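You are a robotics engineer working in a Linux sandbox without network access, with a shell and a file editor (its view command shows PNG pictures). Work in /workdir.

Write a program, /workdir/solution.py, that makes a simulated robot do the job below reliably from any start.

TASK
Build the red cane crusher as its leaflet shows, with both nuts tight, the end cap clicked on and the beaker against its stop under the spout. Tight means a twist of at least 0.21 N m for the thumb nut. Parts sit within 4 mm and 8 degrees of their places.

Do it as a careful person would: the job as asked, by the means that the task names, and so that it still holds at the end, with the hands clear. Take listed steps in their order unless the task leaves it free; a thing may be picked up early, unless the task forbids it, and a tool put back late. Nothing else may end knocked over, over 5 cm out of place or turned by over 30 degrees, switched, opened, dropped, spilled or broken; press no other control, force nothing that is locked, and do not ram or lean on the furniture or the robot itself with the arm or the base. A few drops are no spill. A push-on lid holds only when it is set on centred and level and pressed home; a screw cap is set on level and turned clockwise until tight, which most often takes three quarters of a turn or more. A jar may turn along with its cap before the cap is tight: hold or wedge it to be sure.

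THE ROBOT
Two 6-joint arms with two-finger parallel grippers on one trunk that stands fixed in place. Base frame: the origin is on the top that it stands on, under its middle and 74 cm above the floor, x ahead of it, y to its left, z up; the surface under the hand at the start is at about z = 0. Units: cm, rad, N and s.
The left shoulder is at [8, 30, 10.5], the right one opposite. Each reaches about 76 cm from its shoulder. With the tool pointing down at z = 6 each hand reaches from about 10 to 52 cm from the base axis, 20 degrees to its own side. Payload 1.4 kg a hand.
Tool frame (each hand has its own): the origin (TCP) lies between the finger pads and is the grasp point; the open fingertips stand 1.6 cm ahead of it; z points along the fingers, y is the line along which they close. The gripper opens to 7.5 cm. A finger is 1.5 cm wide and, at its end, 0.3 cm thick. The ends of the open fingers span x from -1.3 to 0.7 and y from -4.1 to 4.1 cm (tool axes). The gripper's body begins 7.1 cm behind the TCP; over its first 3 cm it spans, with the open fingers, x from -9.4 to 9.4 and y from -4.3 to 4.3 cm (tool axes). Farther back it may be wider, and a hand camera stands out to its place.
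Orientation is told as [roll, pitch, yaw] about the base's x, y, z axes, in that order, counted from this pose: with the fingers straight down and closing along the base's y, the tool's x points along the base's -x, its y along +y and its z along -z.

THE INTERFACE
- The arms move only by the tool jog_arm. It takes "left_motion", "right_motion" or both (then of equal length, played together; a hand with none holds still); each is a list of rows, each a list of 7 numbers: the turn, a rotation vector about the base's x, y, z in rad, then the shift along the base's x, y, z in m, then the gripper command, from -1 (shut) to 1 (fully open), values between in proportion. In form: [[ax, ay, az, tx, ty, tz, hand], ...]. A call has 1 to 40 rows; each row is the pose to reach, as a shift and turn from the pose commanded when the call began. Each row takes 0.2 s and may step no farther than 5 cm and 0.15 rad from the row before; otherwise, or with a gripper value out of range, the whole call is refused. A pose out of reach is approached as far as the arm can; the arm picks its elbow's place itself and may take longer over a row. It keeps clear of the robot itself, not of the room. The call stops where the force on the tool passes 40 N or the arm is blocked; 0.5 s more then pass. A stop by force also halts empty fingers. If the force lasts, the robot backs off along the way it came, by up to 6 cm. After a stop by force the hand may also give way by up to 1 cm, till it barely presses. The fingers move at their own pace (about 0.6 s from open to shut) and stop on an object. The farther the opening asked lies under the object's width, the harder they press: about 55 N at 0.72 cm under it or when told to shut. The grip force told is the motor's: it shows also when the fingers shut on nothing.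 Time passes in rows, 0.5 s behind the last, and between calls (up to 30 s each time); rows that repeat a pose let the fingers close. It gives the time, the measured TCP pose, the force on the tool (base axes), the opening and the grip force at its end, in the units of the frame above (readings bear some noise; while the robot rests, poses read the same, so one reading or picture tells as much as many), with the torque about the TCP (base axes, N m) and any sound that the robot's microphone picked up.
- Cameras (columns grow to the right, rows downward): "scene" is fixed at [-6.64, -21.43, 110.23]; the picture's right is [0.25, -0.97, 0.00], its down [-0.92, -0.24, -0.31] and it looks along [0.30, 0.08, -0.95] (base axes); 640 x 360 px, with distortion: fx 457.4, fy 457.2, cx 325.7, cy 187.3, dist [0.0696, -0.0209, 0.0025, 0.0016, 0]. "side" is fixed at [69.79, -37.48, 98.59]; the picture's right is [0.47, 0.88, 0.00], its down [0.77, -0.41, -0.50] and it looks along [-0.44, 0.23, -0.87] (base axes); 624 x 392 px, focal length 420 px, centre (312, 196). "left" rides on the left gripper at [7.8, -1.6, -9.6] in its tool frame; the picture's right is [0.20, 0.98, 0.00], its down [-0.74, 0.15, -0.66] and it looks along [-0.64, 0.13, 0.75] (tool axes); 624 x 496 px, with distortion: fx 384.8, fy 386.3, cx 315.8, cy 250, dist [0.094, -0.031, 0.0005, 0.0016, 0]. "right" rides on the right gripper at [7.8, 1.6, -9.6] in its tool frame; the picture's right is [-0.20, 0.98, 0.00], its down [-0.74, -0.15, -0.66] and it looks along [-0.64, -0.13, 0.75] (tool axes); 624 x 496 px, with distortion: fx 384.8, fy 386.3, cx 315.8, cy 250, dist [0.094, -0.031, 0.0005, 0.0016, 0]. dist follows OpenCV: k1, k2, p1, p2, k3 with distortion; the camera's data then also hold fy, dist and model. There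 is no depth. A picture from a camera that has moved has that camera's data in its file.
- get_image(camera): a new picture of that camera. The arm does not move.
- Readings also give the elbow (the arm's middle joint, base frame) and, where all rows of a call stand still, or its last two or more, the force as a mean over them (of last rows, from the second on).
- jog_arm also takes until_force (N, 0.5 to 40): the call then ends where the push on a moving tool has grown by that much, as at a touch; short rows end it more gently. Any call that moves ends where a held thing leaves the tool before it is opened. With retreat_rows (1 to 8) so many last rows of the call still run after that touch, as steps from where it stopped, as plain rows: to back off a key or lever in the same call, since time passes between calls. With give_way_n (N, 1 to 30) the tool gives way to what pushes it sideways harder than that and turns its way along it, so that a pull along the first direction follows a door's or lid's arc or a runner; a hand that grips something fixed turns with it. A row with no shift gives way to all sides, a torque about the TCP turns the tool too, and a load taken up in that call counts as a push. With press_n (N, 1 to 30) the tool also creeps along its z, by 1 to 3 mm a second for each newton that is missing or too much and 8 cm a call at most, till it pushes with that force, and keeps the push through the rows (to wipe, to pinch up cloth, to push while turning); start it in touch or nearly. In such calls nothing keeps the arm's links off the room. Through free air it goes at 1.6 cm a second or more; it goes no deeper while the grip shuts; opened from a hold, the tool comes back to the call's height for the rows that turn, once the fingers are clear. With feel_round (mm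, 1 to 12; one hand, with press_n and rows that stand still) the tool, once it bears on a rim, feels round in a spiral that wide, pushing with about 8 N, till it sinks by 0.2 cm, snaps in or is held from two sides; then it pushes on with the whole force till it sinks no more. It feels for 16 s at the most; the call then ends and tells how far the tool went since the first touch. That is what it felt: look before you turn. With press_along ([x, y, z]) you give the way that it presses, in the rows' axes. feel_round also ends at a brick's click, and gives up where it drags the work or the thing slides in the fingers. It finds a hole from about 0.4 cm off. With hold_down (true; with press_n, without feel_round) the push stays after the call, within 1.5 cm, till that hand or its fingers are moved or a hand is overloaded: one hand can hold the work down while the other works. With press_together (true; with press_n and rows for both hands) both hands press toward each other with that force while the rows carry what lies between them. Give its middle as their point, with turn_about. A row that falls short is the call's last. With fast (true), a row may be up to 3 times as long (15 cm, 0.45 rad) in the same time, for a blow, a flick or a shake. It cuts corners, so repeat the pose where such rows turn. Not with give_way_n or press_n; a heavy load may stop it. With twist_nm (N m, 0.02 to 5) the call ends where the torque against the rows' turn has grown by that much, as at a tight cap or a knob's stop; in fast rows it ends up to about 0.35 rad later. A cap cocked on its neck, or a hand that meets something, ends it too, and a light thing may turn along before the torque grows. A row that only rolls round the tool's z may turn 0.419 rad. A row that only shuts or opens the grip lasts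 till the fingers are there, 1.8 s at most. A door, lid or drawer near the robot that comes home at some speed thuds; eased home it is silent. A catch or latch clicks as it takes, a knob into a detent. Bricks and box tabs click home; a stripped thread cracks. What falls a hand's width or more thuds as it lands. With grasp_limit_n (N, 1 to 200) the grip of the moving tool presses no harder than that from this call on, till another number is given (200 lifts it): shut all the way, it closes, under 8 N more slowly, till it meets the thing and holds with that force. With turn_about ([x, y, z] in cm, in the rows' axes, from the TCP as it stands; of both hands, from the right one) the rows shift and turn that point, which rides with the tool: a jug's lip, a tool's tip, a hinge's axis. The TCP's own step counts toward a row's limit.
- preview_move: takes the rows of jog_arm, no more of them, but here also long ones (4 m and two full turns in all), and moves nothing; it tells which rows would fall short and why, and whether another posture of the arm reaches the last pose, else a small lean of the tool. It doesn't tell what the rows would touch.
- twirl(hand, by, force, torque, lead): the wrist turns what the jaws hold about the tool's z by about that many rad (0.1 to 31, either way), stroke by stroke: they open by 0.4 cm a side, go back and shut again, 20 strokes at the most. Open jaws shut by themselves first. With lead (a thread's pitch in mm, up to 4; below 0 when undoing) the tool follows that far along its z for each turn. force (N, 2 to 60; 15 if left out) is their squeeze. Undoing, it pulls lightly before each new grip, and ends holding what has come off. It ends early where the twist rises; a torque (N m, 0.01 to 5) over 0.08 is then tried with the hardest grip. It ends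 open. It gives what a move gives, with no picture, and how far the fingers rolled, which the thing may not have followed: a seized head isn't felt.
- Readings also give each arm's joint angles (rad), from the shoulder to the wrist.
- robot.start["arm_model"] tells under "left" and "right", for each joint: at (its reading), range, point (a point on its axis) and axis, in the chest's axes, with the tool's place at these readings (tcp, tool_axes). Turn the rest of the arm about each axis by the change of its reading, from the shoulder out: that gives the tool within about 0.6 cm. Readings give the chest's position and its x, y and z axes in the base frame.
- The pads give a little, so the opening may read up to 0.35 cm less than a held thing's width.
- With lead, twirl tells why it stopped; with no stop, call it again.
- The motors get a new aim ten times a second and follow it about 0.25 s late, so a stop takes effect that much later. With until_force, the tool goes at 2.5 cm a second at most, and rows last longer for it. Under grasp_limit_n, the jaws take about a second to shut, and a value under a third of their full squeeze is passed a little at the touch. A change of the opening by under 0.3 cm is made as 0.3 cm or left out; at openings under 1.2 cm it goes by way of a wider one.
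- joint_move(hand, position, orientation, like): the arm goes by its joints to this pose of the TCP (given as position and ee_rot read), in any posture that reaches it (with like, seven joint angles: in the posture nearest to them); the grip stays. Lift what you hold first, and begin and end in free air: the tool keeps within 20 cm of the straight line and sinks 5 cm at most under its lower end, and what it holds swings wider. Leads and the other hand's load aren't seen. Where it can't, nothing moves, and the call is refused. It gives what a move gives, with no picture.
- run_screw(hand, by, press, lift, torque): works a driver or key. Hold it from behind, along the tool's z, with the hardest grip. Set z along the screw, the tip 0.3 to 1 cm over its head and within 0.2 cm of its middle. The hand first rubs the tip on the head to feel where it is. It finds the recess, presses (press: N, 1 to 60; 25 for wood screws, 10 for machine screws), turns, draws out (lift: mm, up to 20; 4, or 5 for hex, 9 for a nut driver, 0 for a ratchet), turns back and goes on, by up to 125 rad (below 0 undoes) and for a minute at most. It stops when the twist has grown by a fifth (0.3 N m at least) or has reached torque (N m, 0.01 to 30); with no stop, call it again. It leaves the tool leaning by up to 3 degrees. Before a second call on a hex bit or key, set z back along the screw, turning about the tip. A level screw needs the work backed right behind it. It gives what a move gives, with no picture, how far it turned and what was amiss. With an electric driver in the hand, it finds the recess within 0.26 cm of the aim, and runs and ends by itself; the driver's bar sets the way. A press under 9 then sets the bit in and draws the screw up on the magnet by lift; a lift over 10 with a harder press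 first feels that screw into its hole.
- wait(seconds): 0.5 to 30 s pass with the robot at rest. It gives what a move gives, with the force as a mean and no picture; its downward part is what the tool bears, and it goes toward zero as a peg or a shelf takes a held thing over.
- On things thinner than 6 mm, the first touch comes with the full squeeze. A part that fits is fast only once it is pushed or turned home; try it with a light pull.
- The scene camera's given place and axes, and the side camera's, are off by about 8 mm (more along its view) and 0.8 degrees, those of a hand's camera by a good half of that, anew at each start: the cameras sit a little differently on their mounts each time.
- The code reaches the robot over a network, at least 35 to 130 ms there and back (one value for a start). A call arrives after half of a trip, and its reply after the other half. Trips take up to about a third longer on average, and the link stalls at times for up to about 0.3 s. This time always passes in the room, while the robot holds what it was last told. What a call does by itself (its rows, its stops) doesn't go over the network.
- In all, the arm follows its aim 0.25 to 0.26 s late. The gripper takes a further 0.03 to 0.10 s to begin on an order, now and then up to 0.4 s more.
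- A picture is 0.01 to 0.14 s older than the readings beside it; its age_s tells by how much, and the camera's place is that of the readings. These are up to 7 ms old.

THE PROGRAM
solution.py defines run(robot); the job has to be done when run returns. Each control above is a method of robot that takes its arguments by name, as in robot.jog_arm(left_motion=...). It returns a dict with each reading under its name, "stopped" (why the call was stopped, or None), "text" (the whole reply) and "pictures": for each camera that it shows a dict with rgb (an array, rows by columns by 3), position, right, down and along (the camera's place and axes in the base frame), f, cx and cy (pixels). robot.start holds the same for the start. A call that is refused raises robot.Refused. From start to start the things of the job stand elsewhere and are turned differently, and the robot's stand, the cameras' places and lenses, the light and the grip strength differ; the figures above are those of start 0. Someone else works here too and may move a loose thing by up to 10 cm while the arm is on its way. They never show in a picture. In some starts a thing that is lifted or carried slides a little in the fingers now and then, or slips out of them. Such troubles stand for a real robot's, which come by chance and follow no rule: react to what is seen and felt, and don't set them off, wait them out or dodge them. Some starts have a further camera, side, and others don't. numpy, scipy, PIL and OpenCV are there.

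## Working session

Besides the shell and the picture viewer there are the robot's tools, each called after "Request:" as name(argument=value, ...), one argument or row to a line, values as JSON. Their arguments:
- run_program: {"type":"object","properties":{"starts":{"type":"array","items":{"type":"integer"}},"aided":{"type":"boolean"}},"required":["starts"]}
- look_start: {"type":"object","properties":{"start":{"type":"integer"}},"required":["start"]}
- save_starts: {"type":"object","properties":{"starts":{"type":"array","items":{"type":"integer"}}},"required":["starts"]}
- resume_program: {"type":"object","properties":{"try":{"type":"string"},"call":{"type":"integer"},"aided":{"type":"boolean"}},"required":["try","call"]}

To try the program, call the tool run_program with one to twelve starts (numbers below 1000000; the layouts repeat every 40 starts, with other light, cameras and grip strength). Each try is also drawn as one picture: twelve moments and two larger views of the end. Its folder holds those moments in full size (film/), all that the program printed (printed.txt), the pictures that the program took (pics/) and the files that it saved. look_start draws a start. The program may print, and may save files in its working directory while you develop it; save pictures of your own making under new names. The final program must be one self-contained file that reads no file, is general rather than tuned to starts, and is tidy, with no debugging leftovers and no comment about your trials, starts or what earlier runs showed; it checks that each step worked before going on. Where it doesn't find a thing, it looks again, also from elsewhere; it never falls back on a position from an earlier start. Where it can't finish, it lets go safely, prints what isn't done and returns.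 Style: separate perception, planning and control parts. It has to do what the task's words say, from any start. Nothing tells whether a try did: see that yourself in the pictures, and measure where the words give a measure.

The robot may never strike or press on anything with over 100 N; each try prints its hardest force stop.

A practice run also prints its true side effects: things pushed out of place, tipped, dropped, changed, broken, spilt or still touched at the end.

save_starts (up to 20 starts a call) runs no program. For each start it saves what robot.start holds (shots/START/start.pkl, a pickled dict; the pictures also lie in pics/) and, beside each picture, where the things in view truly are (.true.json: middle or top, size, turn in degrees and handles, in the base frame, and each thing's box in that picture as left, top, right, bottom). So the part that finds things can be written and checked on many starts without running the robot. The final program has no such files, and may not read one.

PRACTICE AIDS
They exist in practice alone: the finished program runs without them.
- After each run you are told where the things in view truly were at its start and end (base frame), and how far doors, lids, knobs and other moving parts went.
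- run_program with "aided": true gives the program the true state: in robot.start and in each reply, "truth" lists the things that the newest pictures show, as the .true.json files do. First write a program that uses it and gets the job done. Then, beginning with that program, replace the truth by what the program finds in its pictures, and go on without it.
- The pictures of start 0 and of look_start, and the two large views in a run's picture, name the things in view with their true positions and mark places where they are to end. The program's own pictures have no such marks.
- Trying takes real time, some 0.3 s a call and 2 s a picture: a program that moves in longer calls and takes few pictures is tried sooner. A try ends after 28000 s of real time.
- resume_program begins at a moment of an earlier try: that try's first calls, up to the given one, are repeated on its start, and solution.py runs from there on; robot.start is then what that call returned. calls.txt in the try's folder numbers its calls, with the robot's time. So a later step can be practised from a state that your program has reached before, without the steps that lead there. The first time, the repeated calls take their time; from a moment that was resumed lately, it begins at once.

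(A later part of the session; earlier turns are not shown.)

```bash
cd /workdir && cat src/h_path.py; grep -n "support" src/*.py; grep -n "on_level\|ConvexHull" dev/*.py | head -5; sed -n 74,84p src/f_find.py; sed -n 306,314p src/f_find.py; sed -n 236,250p src/h_plan.py
```

```text
# ======================================================================================================================
# Planning
# ======================================================================================================================

class Space:
    """What one arm, with the balls that ride on its tool, has to keep clear of."""

    def __init__(self, arm, riding, solids, other_arm=(np.full((1, 3), 999.0), np.ones(1)), floor=0.0):
        self.arm, self.riding, self.other_arm, self.floor = arm, riding, other_arm, floor
        solids = list(solids) + GUARDED
        self.at, self.half = np.array([s.at for s in solids]), np.array([s.half for s in solids])
        self.round = np.array([s.round for s in solids])
        self.is_trunk = np.arange(len(solids)) >= len(solids) - len(GUARDED)
        cells = np.unique(np.floor(riding[:, :3] / 7 + 0.5), axis=0, return_inverse=True)[1].ravel()
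        ends = len(riding) + np.cumsum([0] + [len(LINK_BALLS[link]) for link in (3, 2, 1)])
        self.groups = [np.flatnonzero(cells == k) for k in range(cells.max() + 1)]
        self.groups += [np.arange(a, b) for a, b in zip(ends, ends[1:])]

    def _distances(self, points, which):
        p = np.abs((points - self.at[which, None, :3, 3]) @ self.at[which, :3, :3])
        is_round = self.round[which, None]
        d = np.stack([np.where(is_round, np.hypot(p[..., 0], p[..., 1]), p[..., 0]),
                      np.where(is_round, -99, p[..., 1]), p[..., 2]], -1) - self.half[which, None]
        return norm(np.maximum(d, 0)) + np.minimum(d.max(-1), 0)

    def clearance(self, q, enough=4.0, slope=0.0):
        """The least gap in each posture, told up to `enough`. The robot's own parts count as larger than they are.
        With a slope, gaps count the less the farther from the fingertips they lie."""
        q = np.atleast_2d(q)
        gap = np.full(len(q), -9.0)
        valid = self.arm.room(q) > 0
        if valid.any():
            gap[valid] = np.concatenate([self._gaps(part, enough, slope)
                                         for part in np.array_split(q[valid], valid.sum() // 300 + 1)])
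        return gap

    def _gaps(self, q, enough, slope):
        points, radii = self.arm.balls(q, self.riding)
        far = np.r_[norm(self.riding[:, :3]), np.full(len(radii) - len(self.riding), 30.0)]
        radii = radii + slope * np.maximum(far - 2.5, 0)
        wrist, upper, shy = self.groups[-3], self.groups[-1], self.arm.shy
        hand = np.arange(wrist[-1] + 1)
        gap = np.minimum(enough, (points[:, hand, 2] - radii[hand]).min(1) - self.floor)
        for group in self.groups:
            middles = points[:, group].mean(1)
            reach = (norm(points[0, group] - middles[0]) + radii[group]).max()
            pad = (1.2 + shy[BODY]) * (self.is_trunk & self.round)
            near = self._distances(middles, slice(None)) - pad[:, None] < reach + gap
            which, posture = np.nonzero(near & ~(self.is_trunk & (group is upper))[:, None])
            found = self._distances(points[posture[:, None], group], which) - radii[group]
            np.minimum.at(gap, posture, found.min(1) - pad[which])
        large = np.flatnonzero(radii > 0.45)
        for mine, (others, sizes), pad in ((large[large <= wrist[-1]], (points[:, upper], radii[upper]), 1.4 + shy[BODY]),
                                           (large, self.other_arm, 2.8 + shy[OTHER_ARM])):
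            apart = (dot(points[:, mine], points[:, mine])[..., None] + dot(others, others)[..., None, :]
                     - 2 * points[:, mine] @ np.swapaxes(others, -1, -2))
            gap = np.minimum(gap, (np.sqrt(np.maximum(apart, 0)) - radii[mine, None] - sizes).min((1, 2)) - pad)
        ahead = dot(points[:, wrist].mean(1) - self.arm.foot()[:3, 3], heading(-self.arm.side * q[:, 0]))
        return np.where(ahead > 11.5, gap, -9.0)

    def line_is_free(self, a, b, margin):
        sweep = np.abs(b - a) @ [50, 45, 40, 24, 17, 13]
        share = np.linspace(0, 1, int(sweep / 2.5) + 2)[:, None]
        return all(self.clearance(a + (b - a) * part, margin + 0.1).min() >= margin
                   for part in (share[len(share) // 8::4], share) if len(part))

    def way_out(self, q, wanted, rng):
        """Postures that lead from a tight place to one with a `wanted` gap, in short moves that come no nearer."""
        way, gap = [q], self.clearance(q)[0]
        for _ in range(5):
            if gap >= wanted:
                break
            tool = self.arm.tool(way[-1])
            plain = unit([Z, Z - tool[:3, 2], -tool[:3, 2]])
            shifts = unit(np.r_[plain, plain, plain, plain[rng.integers(3, size=51)] + rng.normal(0, 0.7, (51, 3))])
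            shifts *= np.r_[np.repeat((2.0, 4.5, 7.5), 3), rng.uniform(1, 7, 51)][:, None]
            turns = rng.normal(0, 0.07, (60, 3)) * (np.arange(60) >= 30)[:, None]
            ends = self.arm.joints_for(nudged(tool, np.c_[turns, shifts]))
            ends = ends[self.arm.room(ends) > 0.02]
            along = way[-1] + (ends - way[-1]) * np.array([0.07, 0.2, 0.35, 0.5, 0.65, 0.8, 1])[:, None, None]
            gaps = self.clearance(along.reshape(-1, 6), wanted + 0.3).reshape(7, -1)
            merit = gaps.mean(0) + gaps[-1] - 2 * travel_between(ends, way[-1])
            usable = np.flatnonzero((gaps.min(0) > min(gap - 0.03, 0.8 * gap)) & (gaps[-1] > gap + 0.1))
            if len(usable):
                best = usable[(merit + 3 * np.minimum(gaps.min(0) - gap, 0))[usable].argmax()]
                way, gap = way + [ends[best]], gaps[-1, best]
        return way

    def path(self, start, goal, rng):
        """Postures from start to goal between which the joints may go straight."""
        ends = self.clearance(np.array([start, goal])).min()
        for margin in (2.2, 1.3, 0.6):
            least = min(margin, ends - 0.1)
            if least < margin and margin > 1.5 and ends > 1.4:
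                continue
            if self.line_is_free(start, goal, least):
                return [start, goal]
            way = self._grow(start, goal, least, rng)
            if way:
                return self._shorten(way, least, rng)
        raise Trouble(f"no free way for the {self.arm.hand} arm")

    def low_way(self, start, goal, rng, count=700):
        """Postures from start to goal that keep a load low for as much of the way as they can, or None."""
        margin = min(1.8, self.clearance([start, goal]).min() - 0.1)
        ends, shares = self.arm.tool(np.array([start, goal]))[:, :3, 3], rng.random((count, 1))
        tools = self.arm.tool(start + (goal - start) * np.clip(shares + rng.normal(0, 0.2, (count, 1)), 0, 1))
        tools[:, :3, 3] = ends[0] + (ends[1] - ends[0]) * shares + rng.normal(0, 4, (count, 3))
        tools[:, 2, 3] = ends[:, 2].min() + (np.ptp(ends[:, 2]) + 8) * rng.random(count) ** 2
        q = self.arm.joints_for(tools)
        q = np.r_[[start, goal], q[self.clearance(q, margin + 1) > margin + 0.5][:160]]
        heights = np.maximum(self.arm.tool((q + q[:, None]) / 2)[..., 2, 3] - ends[:, 2].min(), 0) + 2
        risks = (travel_between(q, q[:, None]) ** 1.25 + 0.12) * heights
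        is_free = functools.cache(lambda a, b: self.line_is_free(q[a], q[b], margin))
        for _ in range(200):
            onward, way = dijkstra(risks, indices=1, return_predecessors=True)[1], [0]
            while way[-1] != 1 and onward[way[-1]] >= 0:
                way.append(onward[way[-1]])
            blocked = [edge for edge in zip(way, way[1:]) if not is_free(*edge)]
            if not blocked:
                return list(q[way]) if way[-1] == 1 else None
            for edge in blocked:
                risks[edge] = risks[edge[::-1]] = 0
        return None

    def _grow(self, start, goal, margin, rng):
        weights = np.array([2.0, 2.0, 1.7, 1.0, 0.7, 0.4])
        trees = [([start], [-1]), ([goal], [-1])]
        for _ in range(12):
            samples = start + (goal - start) * rng.uniform(-0.1, 1.1, (40, 1)) + rng.normal(0, 0.3, (40, 6))
            samples[:, 1:4] -= rng.uniform(0, 1, (40, 1)) * [0.3, 0.45, 0.0]
            for sample in samples[self.clearance(samples) > margin + 0.5][:14]:
                joined = []
                for nodes, parents in trees:
                    for k in np.argsort(norm((np.array(nodes) - sample) * weights))[:2]:
                        if self.line_is_free(nodes[k], sample, margin):
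                            nodes.append(sample)
                            parents.append(k)
                            joined.append(len(nodes) - 1)
                            break
                if len(joined) == 2:
                    halves = [[], []]
                    for half, (nodes, parents), k in zip(halves, trees, joined):
                        while k >= 0:
                            half.append(nodes[k])
                            k = parents[k]
                    return halves[0][::-1] + halves[1][1:]
        return None

    def _shorten(self, way, margin, rng):
        k = 1
        while k < len(way) - 1:
            if self.line_is_free(way[k - 1], way[k + 1], margin):
                del way[k]
                continue
            middle = (way[k - 1] + way[k + 1]) / 2
            for share in (0.6, 0.3):
                tried = way[k] + share * (middle - way[k])
                if all(self.line_is_free(tried, way[k + d], margin) for d in (-1, 1)):
                    way[k] = tried
                    break
            k += 1
        return way


def travel_between(a, b):
    return norm((a - b) * [2.0, 2.0, 1.7, 1.0, 0.7, 0.5])


def view_postures(space, points, distances, rng, count):
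    """Free postures, drawn at random, in which the arm's camera looks at one of the points past the fingers."""
    arm, many = space.arm, 60 * count
    turns = rng.uniform([-np.pi, -1.5, -0.5], [np.pi, 0.8, 0.5], (many, 3))
    axes = rot_about(Z, turns[:, 0]) @ rot_about(Y, turns[:, 1]) @ rot_about(X, turns[:, 2]) @ TOOL_DOWN
    rays = unit(rng.uniform([-0.2, -0.36, 1], [0.2, -0.1, 1], (many, 3))) @ arm.mount()[:3, :3].T
    sights = rays * rng.uniform(*distances, (many, 1)) + arm.mount()[:3, 3]
    q = arm.joints_for(pose(points[rng.integers(len(points), size=many)] - (axes @ sights[..., None])[..., 0], axes))
    q = q[arm.room(q) > 0.07][:6 * count]
    return q[space.clearance(q) > 2.3][:count]


def imagined(space, lens, posture, other_arm):
    """The picture, but for its pixels, that an arm's camera would take in a posture."""
    arm = space.arm
    balls = arm.balls(posture, space.riding), other_arm
    return Picture(lens, arm.hand, posture, Frame(arm.tool(posture) @ arm.mount(), None), balls)


def plan_views(space, lens, points, count, distances, rng, screens, earlier, tries):
    """Postures from which the arm's camera sees the points well, each from another side than the views before it.
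    `earlier` are pictures that were taken already."""
    q = view_postures(space, points, distances, rng, tries)

    def sighting(picture):
        rays = picture.eye() - points
        seen = picture.shows(points, 25, 0.4)
        seen[seen] = unhidden(points[seen], picture.eye(), screens)
        steep = np.clip(unit(rays)[:, 2] / 0.6, 0.15, 1)
        return seen * steep * np.minimum(1, 1.3 * distances[0] / norm(rays)) ** 1.5, unit(rays)

    if not len(q):
        return []
    quality, rays = (np.array(column) for column in zip(*[sighting(imagined(space, lens, posture, space.other_arm))
                                                         for posture in q]))
    known, chosen = np.zeros_like(quality), []
    taken = [sighting(picture) for picture in earlier]
    for _ in range(count):
        for good, ray in taken:
            known += good * (0.7 + 3 * np.exp((dot(rays, ray) - 1) / 0.08))
        merit = (quality / (1 + known) ** 1.5).mean(1)
        if merit.max() <= 0:
            break
        chosen.append(q[merit.argmax()])
        taken = [(quality[merit.argmax()], rays[merit.argmax()])]
    return chosen


def in_short_order(start, postures):
    ordered, left = [start], list(postures)
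    while left:
        ordered.append(left.pop(int(np.argmin(travel_between(np.array(left), ordered[-1])))))
    return ordered[1:]


src/e_calib.py:114:        self.support = np.bincount(self.view, spread < 2, views)
    for pixels in hulls:
        cv2.fillConvexPoly(inside, cv2.convexHull(np.int32(8 * (pixels - low))), 1, shift=3)
    ring = cv2.dilate(inside, disc(6 / step)) - cv2.dilate(inside, disc(1 / step))
    *tints, clear = (cv2.warpAffine(tints_of(picture, wood)[k], np.c_[np.eye(2) / step, reach - low], size + 2 * reach)
                     for k in [TINTS.index(tint) for tint in kind.signs[:2]] + [-1])
    (own, area), (near, rim) = ([cv2.matchTemplate(layer, zone, cv2.TM_CCORR) / 255 for layer in (np.max(tints, 0), clear)]
                                for zone in (inside, ring))
    ribs, weight = Outline(picture, RIBS, Frame(at, None)).scores(reach, step) if kind in ROLLS else (0, 0)
    return (own / (area + 5) - near / (rim + 5)) * rim * np.float32(step ** 2 / 25) + ribs - np.float32(0.15 * weight)


        at = at @ pose((-4, middle - inner, 0)) if turn else find_card(points, middle)
        fit, frame = 0.0, None
        for back in (0, 3, -3, 6):
            if fit < 0.42:
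                starts = [at @ pose((back + (SHEET_DEPTH if turn else 0), along, 0)) @ spin(turn) for along in (0, -4, 4)]
                fit, frame = max(placed(STAND, starts, (1.5, 2.2)), (fit, frame), key=lambda found: found[0])
        scene.stands.append((STAND, frame))
        log("stand", frame.at[:2, 3], yaw_of(frame.at) / DEG, fit, "from", at[:2, 3], yaw_of(at) / DEG)
        if fit < 0.3:
            take = self._merged(self.efforts(lying, [0.1 * Z])) if falls else put
            yield (let_go, lying), put + 0.3 + 0.5 * falls + 0.3 * (lying[2, 2] < 0.99), take + 0.3


def plan_leg(arms, scene, seat):
    """The first leg of the easiest way to fill a seat."""
    legs, trouble = [], Lost(f"no {seat.kind.name} is to be found")
    for part in sorted(scene.loose(seat.kind), key=lambda each: norm(each.middle() - scene.base.middle()) - 99 * each.frame.at[2, 2]):
        if not any(leg.effort < 4.5 for leg in legs):
            handling = Handling(arms, scene, part)
            try:
                legs.append(handling.first_leg(seat))
            except Trouble as latest:
                trouble = latest
            if part.kind.shape.size < 3 and all(leg.effort > 20 for leg in legs):
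```

```bash
cd /workdir && sed -n 110,116p src/e_calib.py; python3 - <<'E'
exec(open('/workdir/dev/sub.py').read())
sub('a_geom','from scipy.spatial import ConvexHull\n','')
between('c_shape','    """A kind of part, with its z','    name: str','''    """A kind of part, with its z along its axis. `signs` tell how it looks, its tints first, `rests` the tilts about
    its x in which it lies, and `fold` how often it repeats about its axis (0 if it is round). `puts` holds the tilts in
    which it may be let go on the table, each with the tilt that it then takes."""
''')
sub('c_shape','(slope, (-2, 0), (15, 20)), (lean,','(slope, (-2, 0), (15, 20)),\n              (lean,')
sub('d_sight','''            return points, normals, weights * np.clip(merit.max() / (weight + 2), 0, 1), normals @ shifts[merit.argmax()]
''','''            trust = np.clip(merit.max() / (weight + 2), 0, 1)
            return points, normals, weights * trust, normals @ shifts[merit.argmax()]
''')
between('d_sight','    def on_level(','    def faces(','')
sub('f_find','''    (own, area), (near, rim) = ([cv2.matchTemplate(layer, zone, cv2.TM_CCORR) / 255 for layer in (np.max(tints, 0), clear)]
                                for zone in (inside, ring))
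''','''    own, area, near, rim = (cv2.matchTemplate(layer, zone, cv2.TM_CCORR) / 255
                            for zone in (inside, ring) for layer in (np.max(tints, 0), clear))
''')
sub('f_find','''                starts = [at @ pose((back + (SHEET_DEPTH if turn else 0), along, 0)) @ spin(turn) for along in (0, -4, 4)]
''','''                starts = [at @ pose((back + (SHEET_DEPTH if turn else 0), along, 0)) @ spin(turn)
                          for along in (0, -4, 4)]
''')
sub('f_find','''            shifts = lattice(steps, steps, [0] if upright else np.add.outer(scene.levels(spot, extent, below), rises).ravel())
''','''            heights = [0] if upright else np.add.outer(scene.levels(spot, extent, below), rises).ravel()
            shifts = lattice(steps, steps, heights)
''')
sub('f_find','''    tried = [(*seek(kind.shape, at, views[:3 if kind.shape.size < 3 else 2], shifts, screens, bonuses[kind]), kind, tilt)
             for kind in kinds if len(views) > 1 for tilt, at, shifts in guesses(scene, kind, spot, upright)]
''','''    tried = [(*seek(kind.shape, at, views[:2 + (kind.shape.size < 3)], shifts, screens, bonuses[kind]), kind, tilt)
             for kind in kinds if len(views) > 1 for tilt, at, shifts in guesses(scene, kind, spot, upright)]
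''')
sub('f_find','''("red", [1], 0.25, 2.0), ("grey",''','''("red", [1], 0.25, 2.0),
                ("grey",''')
sub('f_find','''    yield "ribbed", [2.5] * 2, [blurred(opened(blurred(each, 0.5), 1.2), 0.7) for each in tints["ribbed"][2:4]], 0.15, 3.0
''','''    ribs = [blurred(opened(blurred(each, 0.5), 1.2), 0.7) for each in tints["ribbed"][2:4]]
    yield "ribbed", [2.5] * 2, ribs, 0.15, 3.0
''')
sub('f_find','''                by_foot = sign != "brass" and by_a_foot(point)
                spots.append((value * {"brass": 2.0, "ribbed": 0.8}.get(sign, 1.0) * (0.3 if by_foot else 1), sign, point))
''','''                trust = 0.3 if sign != "brass" and by_a_foot(point) else 1.0
                spots.append((value * {"brass": 2.0, "ribbed": 0.8}.get(sign, 1.0) * trust, sign, point))
''')
sub('g_track','''        found += [settled(base.at @ pose(part.seat.place, rot_about(Y, tilt))) for tilt in np.arange(-9, 9.1, 1.5) * DEG]
''','''        found += [settled(base.at @ pose(part.seat.place, rot_about(Y, tilt * DEG))) for tilt in np.linspace(-9, 9, 13)]
''')
sub('h_path','''        for mine, (others, sizes), pad in ((large[large <= wrist[-1]], (points[:, upper], radii[upper]), 1.4 + shy[BODY]),
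''','''        upper_arm = points[:, upper], radii[upper]
        for mine, (others, sizes), pad in ((large[large <= wrist[-1]], upper_arm, 1.4 + shy[BODY]),
''')
sub('h_path','self._shorten(way, least, rng)','self._shorten(way, least)')
sub('h_path','def _shorten(self, way, margin, rng)','def _shorten(self, way, margin)')
sub('h_plan','''    for part in sorted(scene.loose(seat.kind), key=lambda each: norm(each.middle() - scene.base.middle()) - 99 * each.frame.at[2, 2]):
''','''    for part in sorted(scene.loose(seat.kind),
                       key=lambda each: norm(each.middle() - scene.base.middle()) - 99 * each.frame.at[2, 2]):
''')
sub('j_scout','''        space, lens, pictures = self.space(hand), self.drive.lenses[hand], []
        views = [q for points, count, distances, earlier in wishes
                 for q in plan_views(space, lens, points, count, distances, self.rng, self.scene.screens(), earlier, tries)]
''','''        space, lens, screens, pictures = self.space(hand), self.drive.lenses[hand], self.scene.screens(), []
        views = [q for points, count, distances, earlier in wishes
                 for q in plan_views(space, lens, points, count, distances, self.rng, screens, earlier, tries)]
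''')
sub('j_scout','''(leaflet, 4, (26, 55), ()), (cells((5, 57), side), count, (26, 48), pictures), tries=500)''','''(leaflet, 4, (26, 55), ()), (cells((5, 57), side), count, (26, 48), pictures),
                                  tries=500)''')
sub('j_scout','''                    and picture.shows(points, 15).mean() > 0.8 and unhidden(points, picture.eye(), screens).mean() > 0.6]
''','''                    and picture.shows(points, 15).mean() > 0.8
                    and unhidden(points, picture.eye(), screens).mean() > 0.6]
''')
sub('j_scout','''views += [picture for picture in best_views(pictures, spot, 2.0, 3, self.scene.screens()) if picture not in views]''','''views += [each for each in best_views(pictures, spot, 2.0, 3, self.scene.screens()) if each not in views]''')
sub('j_scout','''                    large = match.part.kind.shape.size > 4
                    if not (accept(scene, match, 0.86, 130 if large else 60) or accept(scene, match, 0.7, 145 + 30 * large)):
''','''                    little, much = (130, 175) if match.part.kind.shape.size > 4 else (60, 145)
                    if not (accept(scene, match, 0.86, little) or accept(scene, match, 0.7, much)):
''')
sub('k_work','''            top = seat.place[2] + gate - seat.shaft.place[2]
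            goal = shifted(goal, (carry(self.scene.fitted(seat.shaft).frame.world(), top * Z) - goal[:3, 3]) * [1, 1, 0])
        at = inverse(goal) @ part.frame.world()
        log("off", at[:3, 3], "tilt", at[:2, 2] / DEG, "yaw", yaw_of(at) / DEG)
''','''            top = carry(self.scene.fitted(seat.shaft).frame.world(), (seat.place[2] + gate - seat.shaft.place[2]) * Z)
            goal = shifted(goal, (top - goal[:3, 3]) * [1, 1, 0])
        log("off", (at := inverse(goal) @ part.frame.world())[:3, 3], "tilt", at[:2, 2] / DEG, "yaw", yaw_of(at) / DEG)
''')
sub('k_work','''        return distances[np.argmax(space.clearance(postures, 0.2) + 0.05 * distances * (self.arm.room(postures) > 0.02))]
''','''        merits = space.clearance(postures, 0.2) + 0.05 * distances * (self.arm.room(postures) > 0.02)
        return distances[merits.argmax()]
''')
sub('i_drive','''        if norm(miss[3:]) > 0.45: log("miss", hand''','''        log("miss" * (norm(miss[3:]) > 0.45), hand''')
sub('dev/devrun.py','def devlog(*a):\n','def devlog(*a):\n    if isinstance(a[0],str) and not a[0]: return\n')
sub('i_drive','"miss" * (norm(miss[3:]) > 0.45)','"miss" * int(norm(miss[3:]) > 0.45)')
E
grep -n "support" dev/*.py tmp/q*.py | head -3; cat tmp/fk15b.txt
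```

```text
        by_camera = np.concatenate([by_point @ skew(offsets), -by_point], 2)
        point_t, camera_t = (weight * np.swapaxes(a, 1, 2) for a in (by_point, by_camera))
        firm = summed(self.point, point_t @ by_point, self.count)
        self.sure = (np.linalg.eigvalsh(firm)[:, 0] > 0.3 ** -2) & (np.bincount(self.point, spread < 2) >= 3)
        self.support = np.bincount(self.view, spread < 2, views)
        firm += np.eye(3) * (30 / (norm(self.points - (25, 0, 25)) + 20) ** 2)[:, None, None]
        pull = summed(self.point, point_t @ miss[..., None], self.count).ravel()
```

```bash
cd /workdir && python3 - <<'E'
exec(open('/workdir/dev/sub.py').read())
sub('e_calib','        self.support = np.bincount(self.view, spread < 2, views)\n','')
sub('a_geom','''    """A part was sought all over the table in vain."""

''','''    """A part was sought all over the table in vain."""


# A search or a fit that finds nothing to go by ends in one of the latter errors.
SETBACKS = (Trouble, ValueError, IndexError, cv2.error)

''')
sub('l_build','''            except Trouble as trouble:
                log("TROUBLE", trouble)''','''            except SETBACKS as trouble:
                log("TROUBLE", trouble)''')
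sub('l_build','contextlib.suppress(Trouble)','contextlib.suppress(*SETBACKS)',0)
sub('j_scout','''                break
            except Trouble:
                if turn == 2:''','''                break
            except SETBACKS:
                if turn == 2:''')
between('l_build','def run(robot):',None,'''def run(robot):
    builder = Builder(robot)
    try:
        builder.build()
    except SETBACKS as trouble:
        print(f"Stopped: {trouble}. Not done:", ", ".join(seat.kind.name for seat in SEATS[builder.done:]))
    else:
        if not builder.aligned:
            print("Not done: the crank is not seen to point as the leaflet shows.")
    finally:
        builder.leave()
''')
sub('dev/devrun.py',"    if isinstance(a[0],str) and not a[0]: return\n","    if isinstance(a[0],str) and not a[0]: return\n    if isinstance(a[0],str) and a[0]=='TROUBLE' and not isinstance(a[1],Trouble): print('TRACE',traceback.format_exc(),file=LOG)\n")
sub('dev/devrun.py',"print(W.done,end,'|","print(W.done,end,'' if W.aligned else 'NOT ALIGNED','|")
E
python3 dev/final.py; cat tmp/fk15b.txt; sed -n 96,130p src/e_calib.py
```

```text
3279 lines
        aims = across @ (cameras[:, :3, 3] + 60 * rays)[..., None]
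        self.points = np.linalg.solve(*(summed(self.point, a, self.count) for a in (across, aims)))[..., 0]

    def _from_points(self, width):
        """The normal equations of the cameras' steps, and how the points follow such steps."""
        views, axes = len(self.cameras), self.cameras[self.view, :3, :3]
        offsets = self.points[self.point] - self.cameras[self.view, :3, 3]
        local = (offsets[:, None] @ axes)[:, 0]
        depth = np.maximum(local[:, 2:], 3)
        miss = self.slopes - local[:, :2] / depth
        spread = 1 + dot(miss, miss) / (2 * width) ** 2
        weight = ((local[:, 2] > 3) / width ** 2 / spread ** 2)[:, None, None]
        by_point = np.concatenate([np.broadcast_to(np.eye(2), (len(miss), 2, 2)), (miss - self.slopes)[..., None]], 2)
        by_point = by_point / depth[..., None] @ np.swapaxes(axes, 1, 2)
        by_camera = np.concatenate([by_point @ skew(offsets), -by_point], 2)
        point_t, camera_t = (weight * np.swapaxes(a, 1, 2) for a in (by_point, by_camera))
        firm = summed(self.point, point_t @ by_point, self.count)
        self.sure = (np.linalg.eigvalsh(firm)[:, 0] > 0.3 ** -2) & (np.bincount(self.point, spread < 2) >= 3)
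        firm += np.eye(3) * (30 / (norm(self.points - (25, 0, 25)) + 20) ** 2)[:, None, None]
        pull = summed(self.point, point_t @ miss[..., None], self.count).ravel()
        loose = sparse.bsr_matrix((np.linalg.inv(firm), np.arange(self.count), np.arange(self.count + 1))).tocsr()
        ties = sparse.bsr_matrix((camera_t @ by_point, self.point, np.searchsorted(self.view, np.arange(views + 1))),
                                 (6 * views, 3 * self.count)).tocsr()
        matrix = (sparse.block_diag(summed(self.view, camera_t @ by_camera, views)) - ties @ loose @ ties.T).toarray()
        vector = summed(self.view, camera_t @ miss[..., None], views).ravel() - ties @ (loose @ pull)
        return matrix, vector, lambda step: (loose @ (pull - ties.T @ step)).reshape(-1, 3)

    def _improve(self, width, outlines=(), priors=None, reach=2.0):
        matrix, vector, follow = self._from_points(width / self.pictures[0].focal[0])
        marks, arms = list(priors or ()), [self.arms[hand] for hand in HANDS]
        matrix, vector = np.pad(matrix, (0, 6 * len(marks))), np.pad(vector, (0, 6 * len(marks)))
        if outlines:
            rates, weights, misses = edge_terms(outlines, [p.frame for p in self.pictures] + marks, reach)
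            trusted = rates.T * (3 * weights / (1 + (misses / (0.5 * reach)) ** 2) ** 1.5)
            matrix, vector = matrix + trusted @ rates, vector + trusted @ misses
```

```bash
cd /workdir && cat tmp/q23.py | cut -c1-260; cat tr.sh keep.sh; df -h /workdir | tail -1; du -sh runs
```

```text
exec(open('dev/lib.py').read())
run='028_start22';S,values=ck_scene(run+'/ck_*_s11')
S.parts=[p for p in S.parts if p.seat or p.kind is not BUSH]
P=[runpic(run,n,values) for n in (508,511,513)]
for p in P: p.frame.cov=doubt(.2*DEG,.08)
spot=np.array([28,2.23,2.39]);scr=[s for s in S.screens() if s.distance(spot)<22]
print(S.levels(spot,1.7,2.7))
ims=[]
for up in (True,False):
    m=identify(S,P,spot,[BUSH],up);print(up,m.evidence,m.fit,m.part.middle(),m.part.frame.at[:3,2])
    ims+=[draw(Outline(p,BUSH.shape,m.part.frame,scr)) for p in P]
bonus=functools.partial(cover,BUSH,S.wood)
T=sorted([(*seek(BUSH.shape,at,P,sh,scr,bonus),t) for t,at,sh in guesses(S,BUSH,spot,False)],key=lambda e:-e[0])
for e in T[:10]: print(round(e[0]),e[2],carry(e[1],BUSH.shape.middle),e[1][:3,2])
mont(ims,3,'tmp/a.png',1)
ims=[]
at=T[0][1];ims+=[draw(Outline(p,BUSH.shape,Frame(at,None),scr)) for p in P]
at2=polish(BUSH.shape,at,P,scr,bonus);ims+=[draw(Outline(p,BUSH.shape,Frame(at2,None),scr)) for p in P]
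for a in (at,at2):
    m=judge(S,BUSH,a,P,scr,doubt(6*DEG,.4));print(carry(a,BUSH.shape.middle),a[:3,2],m.evidence,m.fit,m.part.middle(),m.part.frame.at[:3,2])
ims+=[draw(Outline(p,BUSH.shape,m.part.frame,scr)) for p in P]
mont(ims,3,'tmp/a.png',.8)
#!/bin/bash
# tr.sh RUN : legs and troubles, compact
for d in /workdir/runs/$1*; do echo "-- $(basename $d)"; grep -E "^(LEG|TROUBLE|PASS|missing|Traceback)" $d/log.txt | awk '/^LEG/{k=$2; next} /^TROUBLE/{$1=""; print k ":" $0; next} /^missing \[\]/{next} /^PASS/{next} {print}' | uniq -c | sed -e 's/  */ /g;s/the //g' | tr '\n' ';' | cut -c1-${2:-1500}; echo; done
#!/bin/bash
for d in /workdir/runs/$1_start*; do [ -d $d/pics ] && mkdir -p $d/keep && cp -l $d/pics/*.png $d/keep/; done; true
/dev/vda        252G  8.8G   73G  11% /
7.0G	runs
```

```bash
cd /workdir && cat > tmp/q30.py <<'E'
exec(open('dev/lib.py').read())
for d in sorted(glob.glob('runs/029_start*')):
    run=d[5:];S,values=ck_scene(run+'/ck_*_s00');n0=int(glob.glob(d+'/ck_*_s00.pkl')[0].split('ck_')[1][:3])
    M=pickle.load(open(d+'/meta.pkl','rb'));ns=[m['n'] for m in M if m['n']<=n0]
    cap=[p for p in S.parts if p.kind is CAP]
    if not cap: print(run,'no cap');continue
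    S.parts.remove(cap[0]);P=[runpic(run,n,values) for n in ns]
    for p in P: p.frame.cov=doubt(.1*DEG,.04)
    spot=cap[0].middle();out=[]
    for up in (True,False):
        m=identify(S,P,spot,[CAP],up);out.append('%s ev %.0f fit %.2f d %.2f tilt %.0f'%(up,m.evidence,m.fit,norm(m.part.middle()-spot),np.arccos(.99999*m.part.frame.at[2,2])/DEG))
    old=[l.strip() for l in open(d+'/log.txt') if l.startswith('ok end cap')][:1]
    print(run,out,old)
E
python3 tmp/q30.py; cat tmp/fk15b.txt
```

```text
029_start41 ['True ev 75 fit 0.68 d 0.60 tilt 2', 'False ev 83 fit 0.70 d 0.30 tilt 65'] ['ok end cap [ 15.4  -52.61   1.35] 90 0.76 65']
029_start43 ['True ev 305 fit 1.38 d 0.05 tilt 1', 'False ev 137 fit 0.79 d 0.18 tilt 91'] ['ok end cap [ 20.14 -37.87   1.82] 163 1.31 0']
029_start45 ['True ev 174 fit 1.14 d 0.02 tilt 0', 'False ev 82 fit 0.73 d 0.11 tilt 81'] ['ok end cap [ 26.19 -50.82   1.82] 110 1.07 0']
029_start55 ['True ev 192 fit 1.11 d 0.13 tilt 179', 'False ev 104 fit 0.91 d 0.09 tilt 70'] ['ok end cap [ 13.36 -42.31   0.98] 108 0.89 180']
029_start73 ['True ev 108 fit 1.26 d 0.23 tilt 1', 'False ev 87 fit 1.10 d 0.17 tilt 62'] ['ok end cap [ 17.69 -39.66   2.17] 81 0.89 180']
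029_start75 ['True ev 186 fit 1.22 d 0.11 tilt 1', 'False ev 97 fit 0.81 d 0.13 tilt 65'] ['ok end cap [ 17.84 -16.91   1.82] 110 1.04 0']
029_start78 ['True ev 186 fit 1.26 d 0.07 tilt 0', 'False ev 115 fit 0.91 d 0.06 tilt 63'] ['ok end cap [ 17.75 -40.96   1.8 ] 85 1.1 0']
029_start79 ['True ev 220 fit 1.25 d 0.07 tilt 1', 'False ev 122 fit 0.83 d 0.07 tilt 66'] ['ok end cap [ 19.33 -36.16   1.82] 172 1.27 0']
```

```bash
cd /workdir && while pgrep -f dev/fake.py >/dev/null; do sleep 5; done; cut -c1-200 tmp/fk15b.txt
```

```text
Still running in the background as job /tmp/bash_jobs.1000/9ed319c0f6e9 (pid 10812).
```

```bash
ps aux | grep fake | cut -c1-250; cat /workdir/tmp/fk15b.txt | cut -c1-200
```

```text
agent    10686  0.0  0.0   3464  2400 ?        S    14:09   0:00 xargs -P2 -n1 python3 dev/fake.py
agent    11081  0.0  0.0   4320  2636 ?        S    14:21   0:00 grep fake
```

```bash
cd /workdir && cut -c1-200 tmp/fk15b.txt; cat tmp/e5.py; ./mk.sh tmp/e5.py; cp -r src bak/src_ctx15b
```

```text
10 legs 20 sim 687 cpu 46 carry 1155 high 842 FAIL 17:no crank is to be found
11 legs 19 sim 736 cpu 74 carry 1160 high 585 FAIL 11:no bush is to be found
12 legs 20 sim 746 cpu 75 carry 1202 high 773 FAIL 19:no hand can take the beaker there
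13 legs 22 sim 777 cpu 86 carry 1205 high 608
14 legs 23 sim 828 cpu 90 carry 1299 high 652
15 legs 20 sim 699 cpu 70 carry 1271 high 961 FAIL 16:no gear is to be found FAIL 17:no crank is to be found FAIL 18:no end cap is to be found
16 legs 23 sim 852 cpu 101 carry 1465 high 849
17 legs 22 sim 844 cpu 70 carry 1228 high 610
18 legs 22 sim 792 cpu 65 carry 1243 high 733
19 legs 21 sim 746 cpu 85 carry 1200 high 620
20 legs 21 sim 768 cpu 61 carry 1202 high 565
21 legs 24 sim 840 cpu 114 carry 1335 high 593
22 legs 24 sim 855 cpu 109 carry 1439 high 811
23 legs 22 sim 802 cpu 80 carry 1206 high 654
24 legs 23 sim 785 cpu 117 carry 1369 high 664
25 legs 22 sim 791 cpu 91 carry 1311 high 734
26 legs 21 sim 784 cpu 70 carry 1168 high 653
27 legs 21 sim 780 cpu 65 carry 1149 high 544
30 legs 20 sim 701 cpu 70 carry 1234 high 697 FAIL 13:no thumb nut is to be found
34 legs 20 sim 754 cpu 85 carry 1150 high 579 FAIL 13:no thumb nut is to be found
37 legs 22 sim 808 cpu 72 carry 1268 high 688
def run(robot): full(robot)
```

```bash
cd /workdir && grep "^12 " tmp/fk.out tmp/fk1.txt tmp/fk2.txt | cut -c1-250; ls runs | grep "start12$\|start52$"
```

```text
tmp/fk.out:12 legs 22 sim 825 cpu 82 carry 1362 high 853
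tmp/fk1.txt:12 legs 19 sim 668 cpu 60 FAIL 8:no way to bring the top plate to its seat FAIL 19:no hand can take the beaker there
tmp/fk2.txt:12 legs 21 sim 746 cpu 82 6:['no free way for the left arm'] FAIL 19:no hand can take the beaker there
012_start12
024_start12
027_start12
028_start12
```

```bash
cd /workdir && sed -n 1,235p src/h_plan.py
```

```text
LEANS = np.arange(-180, 180, 7.5) * DEG
SLOPE = 0.04
LEG_EFFORT = 3.0
GRAZE = 0.3


@functools.cache
def holds_for(kind, grip):
    """The tool's poses in a part's frame for a grip, by lean and by turn about its axis, and which of them keep the
    rest of the hand off the part."""
    down = np.c_[np.sin(LEANS), 0 * LEANS, np.cos(LEANS)]
    contact = np.tile([np.interp(grip.depth, (0, 1), (-0.3, 0.15)), 0, grip.depth], (len(LEANS), 1))
    if grip.past:
        ahead = down * np.sign(down[:, 2:]) * (np.abs(down[:, 2:]) > 0.2)
        farthest = (([[0.75, 0, FINGER_TIP], [-0.35, 0, FINGER_TIP]] - contact[0]) @ ahead.T).max(0)
        contact += ahead * (farthest - np.where(down[:, 2] > 0, *grip.past))[:, None]
    leaning = pose(axes=rot_about(Y, -LEANS) @ TOOL_DOWN) @ pose(-contact)
    holds = pose(grip.point) @ spin(np.arange(grip.turns) * 2 * np.pi / grip.turns) @ leaning[:, None]
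    balls = np.r_[hand_balls("left", grip.width + 0.1), hand_balls("right", grip.width + 0.1)]
    points = carry(holds if kind.fold == 1 else holds[:, :1], balls[:, :3])
    gaps = np.min([solid.distance(points) for solid in kind.shape.rough], 0) - balls[:, 3]
    return holds, np.broadcast_to((gaps > np.where(balls[:, 2] < -6.6, 0.2, 0.0)).all(-1), holds.shape[:2])


def closing_balls(hand, width):
    """The balls of a hand that is about to shut on a width, with those of its fingertips once it has."""
    shut = hand_balls(hand, width)
    return np.r_[hand_balls(hand, min(width + 0.7, FULL_OPENING)), shut[shut[:, 2] > 0]]


def edge_on(kind, holds):
    """The effort that it adds to holds if the hand's camera sees the plate edge on from them."""
    heights = carry(holds, [(7.8, 0, -9.6), (7.8, 0, -14.0)])[..., 2] - 0.4
    return 1.5 * ramp(-np.abs(heights), -3, -1).sum(-1) * (kind is PLATE)


@functools.cache
def passing_efforts(kind):
    """The effort of passing a flat part from each hold of either hand to each hold of the other."""
    balls = hand_balls("left", 0.0)
    balls = np.r_[balls[np.unique(np.round(balls[:, [0, 2]] / 2.2), axis=0, return_index=True)[1]], balls[:3]]
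    holds, possible = (np.concatenate([holds_for(kind, grip)[k].reshape(-1, *shape) for grip in kind.grips])
                       for k, shape in enumerate([(4, 4), ()]))
    own = np.repeat([grip.effort / 2 + 1.5 * kind.mass * abs(grip.point[0]) for grip in kind.grips], 2 * len(LEANS))
    own += edge_on(kind, holds)
    places, gaps = carry(holds[possible], balls[:, :3])[..., ::2], np.zeros((len(holds), len(holds)))
    for row, mine in zip(np.flatnonzero(possible), places):
        apart = cdist(places.reshape(-1, 2), mine).reshape(len(places), len(balls), -1)
        gaps[row, possible] = (apart - balls[:, 3] - balls[:, 3:]).min((1, 2))
    efforts = np.where(gaps > 3.8, LEG_EFFORT + own + own[:, None] + 1.5 * ramp(-gaps, -6, -3.8), np.inf)
    return np.block([[efforts + np.inf, efforts], [efforts, efforts + np.inf]])


def levelled(kind, at):
    """A round part's pose, turned about its axis so that its y is level."""
    return at if kind.fold == 1 else at @ spin(np.arctan2(at[2, 1], at[2, 0]))


def posture_efforts(space, tools, shifts):
    """How awkward it is to take tool poses, each at all the shifts; infinite where it cannot be done."""
    q = np.array([space.arm.joints_for(shifted(tools, shift)) for shift in shifts])
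    room = space.arm.room(q).min(0)
    gaps = np.where(room > 0.018, 1.5, -9.0)
    for postures in q:
        free = gaps > -GRAZE
        gaps[free] = np.minimum(gaps[free], space.clearance(postures[free], 1.5, SLOPE))
    stretch = norm((tools[:, :3, 3] - space.arm.foot()[:3, 3])[:, :2]) / 60
    blind = ramp(tools[:, 2, :3] @ space.arm.mount()[:3, 2], -0.45, 0.0)
    tight = 0.7 * np.exp(-gaps / 0.4) - 30 * np.minimum(gaps, 0)
    failed = sum(4 * np.exp(-(travel_between(q[-1], bad) / 0.4) ** 2) for bad in space.arm.failed_in)
    efforts = 0.08 / np.maximum(room, 0.01) + 0.6 * (1 + tools[:, 2, 2]) + 0.5 * stretch ** 2 + 1.5 * blind
    return np.where(gaps > -GRAZE, efforts + tight + failed, np.inf)


def way_in(scene, seat):
    """The shifts from a seat at which its part is let go, is half way, and waits before the first gate."""
    out = scene.base.frame.at[:3, :3] @ seat.out
    return np.outer((seat.drop, (seat.drop + seat.gates[0]) / 2, seat.gates[0] + 0.8), out)


def way_off(scene, part):
    """The shift that frees a part from where it lies, be that under something or in the way into a seat."""
    base, at = scene.base.frame.at, part.frame.world()
    for seat in SEATS:
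        along, across = seat.offset(inverse(base) @ at)
        if seat.kind is part.kind and across < 0.7 and -0.5 < along < seat.gates[0]:
            return base[:3, :3] @ seat.out * (seat.gates[0] + 0.8 - along)
    shifts = np.r_[[0 * Z, 2.5 * Z], 2.5 * heading(np.arange(12) * np.pi / 6) + 1.2 * Z]
    middles = carry(at, part.kind.balls[:, :3]) + shifts[:, None]
    gaps = np.min([solid.distance(middles) - part.kind.balls[:, 3] for solid in scene.walls()], (0, 2))
    return shifts[1 if gaps[1] > min(gaps[0] - 0.1, 0.3) else 1 + gaps[1:].argmax()]


@dataclass
class Leg:
    """One move of a part by one hand: into its seat, to the other hand for the leg `then`, along the table by the shift
    `drag`, or onto the table, where `rest` holds the poses in which it is let go and in which it then lies."""
    part: Part
    hand: str
    grip: Grip
    hold: np.ndarray
    rest: tuple = None
    effort: float = 0.0
    then: object = None
    drag: np.ndarray = None


class Handling:
    """Plans how a part gets to its seat: by which hand and grip, and where it is set down and gripped anew."""

    def __init__(self, arms, scene, part):
        self.scene, self.part, self.kind = scene, part, part.kind
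        self.solids, self.start = scene.solids([part]), levelled(part.kind, part.frame.world())
        self.spaces = {(hand, grip): Space(arms[hand], closing_balls(hand, grip.width), self.solids)
                       for hand in HANDS for grip in self.kind.grips}

    def efforts(self, at, shifts):
        """For each hand and grip, the effort of each hold on the part in a pose, and when shifted from there."""
        found = {}
        for (hand, grip), space in self.spaces.items():
            holds, possible = holds_for(self.kind, grip)
            tools = at @ holds
            ends = carry(tools, [[9, 0, -10.7], [-9.4, 0, -7]])[..., 2]
            possible = possible & (ends.min(-1) > 1) & (tools[..., 2, 2] < 0.2) & (np.abs(tools[..., 2, 1]) < 0.5)
            lever = np.cross(carry(at, self.kind.centre) - carry(at, grip.point), Z)
            strain = 0.098 * self.kind.mass * np.abs(tools[..., :3, 1] @ lever)
            swing = 15 * strain + 8 * ramp(strain, 0.06, 0.11) * (self.kind is not PLATE)
            found[hand, grip] = np.where(possible, grip.effort / 2 + swing + edge_on(self.kind, holds), np.inf)
            found[hand, grip][possible] += posture_efforts(space, tools[possible], shifts)
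        return found

    def _merged(self, efforts):
        """Efforts in one row; a round part's holds that differ only by their turn count as one."""
        return np.concatenate([each.ravel() if self.kind.fold == 1 else each.min(1) for each in efforts.values()])

    def _with_leeway(self, efforts):
        """Efforts that allow for a part which comes to lie a little differently in the fingers."""
        if self.kind.fold != 1:
            turned = ndimage.maximum_filter1d(efforts, 3, 1, mode="wrap")
            efforts = turned if self.kind is GEAR else (efforts + np.minimum(turned, efforts + 6)) / 2
        leant = ndimage.maximum_filter1d(efforts, 3, 0, mode="wrap")
        return (2 * efforts + np.minimum(leant, efforts + 3)) / 3

    def first_leg(self, seat):
        taking = self.efforts(self.start, (0 * Z, way_off(self.scene, self.part)))
        direct = self.efforts(self.scene.base.frame.at @ pose(seat.place), way_in(self.scene, seat))
        direct = self._merged({key: self._with_leeway(each) for key, each in direct.items()})
        take = self._merged(taking)
        if np.isinf(take).all() or np.isinf(direct).all():
            raise Trouble(f"no hand can take the {self.kind.name} " + ("there" if np.isinf(direct).all() else "up"))
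        if self.kind is PLATE:
            return self._passes(taking, direct)
        onward, rests, via = direct, [None], np.zeros(len(direct), int)
        if (take + onward).min() > take.min() + direct.min() + LEG_EFFORT + 1.5:
            rests, puts, takes = zip((None, onward + np.inf, onward + np.inf), *self._rests())
            puts, takes, later = np.array(puts), np.array(takes), direct
            for _ in range(3):
                by_rest = puts + (takes + later).min(1, keepdims=True) + LEG_EFFORT
                later = np.minimum(later, by_rest.min(0))
            via = np.where(by_rest.min(0) < onward, by_rest.argmin(0), 0)
            onward = np.minimum(onward, by_rest.min(0))
        best = int(np.argmin(take + onward))
        if np.isinf(take[best] + onward[best]):
            raise Trouble(f"no way to bring the {self.kind.name} to its seat")
        log("plan", self.kind.name, round(take[best], 1), round(onward[best], 1))
        return self._leg(taking, best, rests[via[best]], take[best] + onward[best])

    def _passes(self, taking, direct):
        """The first of the legs by which the part best goes from hand to hand till it is held as its seat asks."""
        passing, later = passing_efforts(self.kind), [direct]
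        for _ in range(3):
            later.append(np.minimum(direct, (passing + later[-1]).min(1)))
        efforts = self._merged(taking) + later.pop()
        if np.isinf(efforts).all():
            raise Trouble(f"no way to bring the {self.kind.name} to its seat")
        index = efforts.argmin()
        first = last = self._leg(taking, index, None, efforts.min())
        while later and (passing[index] + later[-1]).min() < direct[index]:
            index = (passing[index] + later.pop()).argmin()
            last.then = self._leg(taking, index, None, 0.0)
            last = last.then
        return first

    def _leg(self, taking, best, rest, effort):
        """The leg that begins with the hold at an index of the merged efforts."""
        for (hand, grip), efforts in taking.items():
            if best < (efforts.size if self.kind.fold == 1 else len(efforts)):
                index = np.unravel_index(best, efforts.shape) if self.kind.fold == 1 else (best, efforts[best].argmin())
                hold = inverse(self.part.frame.world()) @ self.start @ holds_for(self.kind, grip)[0][index]
                return Leg(self.part, hand, grip, hold, rest, effort)
            best -= efforts.size if self.kind.fold == 1 else len(efforts)

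    def turning_leg(self, poses):
        """The leg in whose hold the part is best turned through poses, with as long a lever as may be."""
        each = [self.efforts(at, [0 * Z]) for at in poses]
        taking = {(hand, grip): sum(efforts[hand, grip] for efforts in each) + 60 / (1 + abs(grip.point[0]))
                  for hand, grip in self.spaces}
        if np.isinf(self._merged(taking)).all():
            raise Trouble(f"no hand can turn the {self.kind.name}")
        return self._leg(taking, self._merged(taking).argmin(), None, 0.0)

    def dragging_leg(self):
        """A leg that draws a lying roll by one of its ends a little way towards the robot."""
        axis, balls = self.start[:3, 2], self.kind.balls
        shift = -4.5 * np.sign(axis[0]) * axis + 0.1 * Z
        middles = carry(self.start, balls[:, :3]) + shift
        free = abs(axis[0]) > 0.5 and all(np.all(solid.distance(middles) > 0.5 * balls[:, 3]) for solid in self.solids)
        taking = {(hand, grip): efforts + (0 if free and grip.width < 2 else np.inf)
                  for (hand, grip), efforts in self.efforts(self.start, (0 * Z, shift)).items()}
        leg = self._leg(taking, self._merged(taking).argmin(), None, self._merged(taking).min())
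        leg.drag = shift
        return leg

    def grabbing_leg(self):
        """A leg that takes a small part across any of its sides, to set it down in the open."""
        yaws, leans, rolls, rises = lattice(np.arange(36) * np.pi / 18, LEANS[15:34], (-0.2, 0, 0.2), (0, 0.3, 0.6)).T
        axes, middle = rot_about(Z, yaws) @ rot_about(Y, leans) @ rot_about(X, rolls) @ TOOL_DOWN, self.part.middle()
        corners, tools = carry(self.start, self.kind.corners), pose(middle - 0.9 * axes[..., 2], axes)
        tools[:, 2, 3] += rises
        widths = 2 * np.abs((corners - middle) @ axes[..., 1].T).max(0)
        legs = []
        for hand in HANDS:
            space = Space(self.spaces[hand, self.kind.grips[0]].arm, hand_balls(hand, widths.max() + 0.3), self.solids)
            efforts = posture_efforts(space, tools, (0 * Z, way_off(self.scene, self.part)))
            efforts += 2 * widths + 4 * rises + 3 * np.abs(rolls) + 20
            k = efforts.argmin()
            grip = Grip(self.kind.shape.middle, widths[k] + 0.1, slack=widths[k] - 1.3)
            legs.append(Leg(self.part, hand, grip, inverse(self.part.frame.world()) @ tools[k], None, efforts[k]))
        return min(legs, key=lambda leg: leg.effort)

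    def _rests(self):
        """The part's rests on the table, each with the efforts to let it go there and to take it up again."""
        for let_go, lying in rests_for(self.scene, self.part):
            falls = not np.allclose(let_go, lying)
            put = self._merged(self.efforts(let_go, [0.1 * Z]))
```

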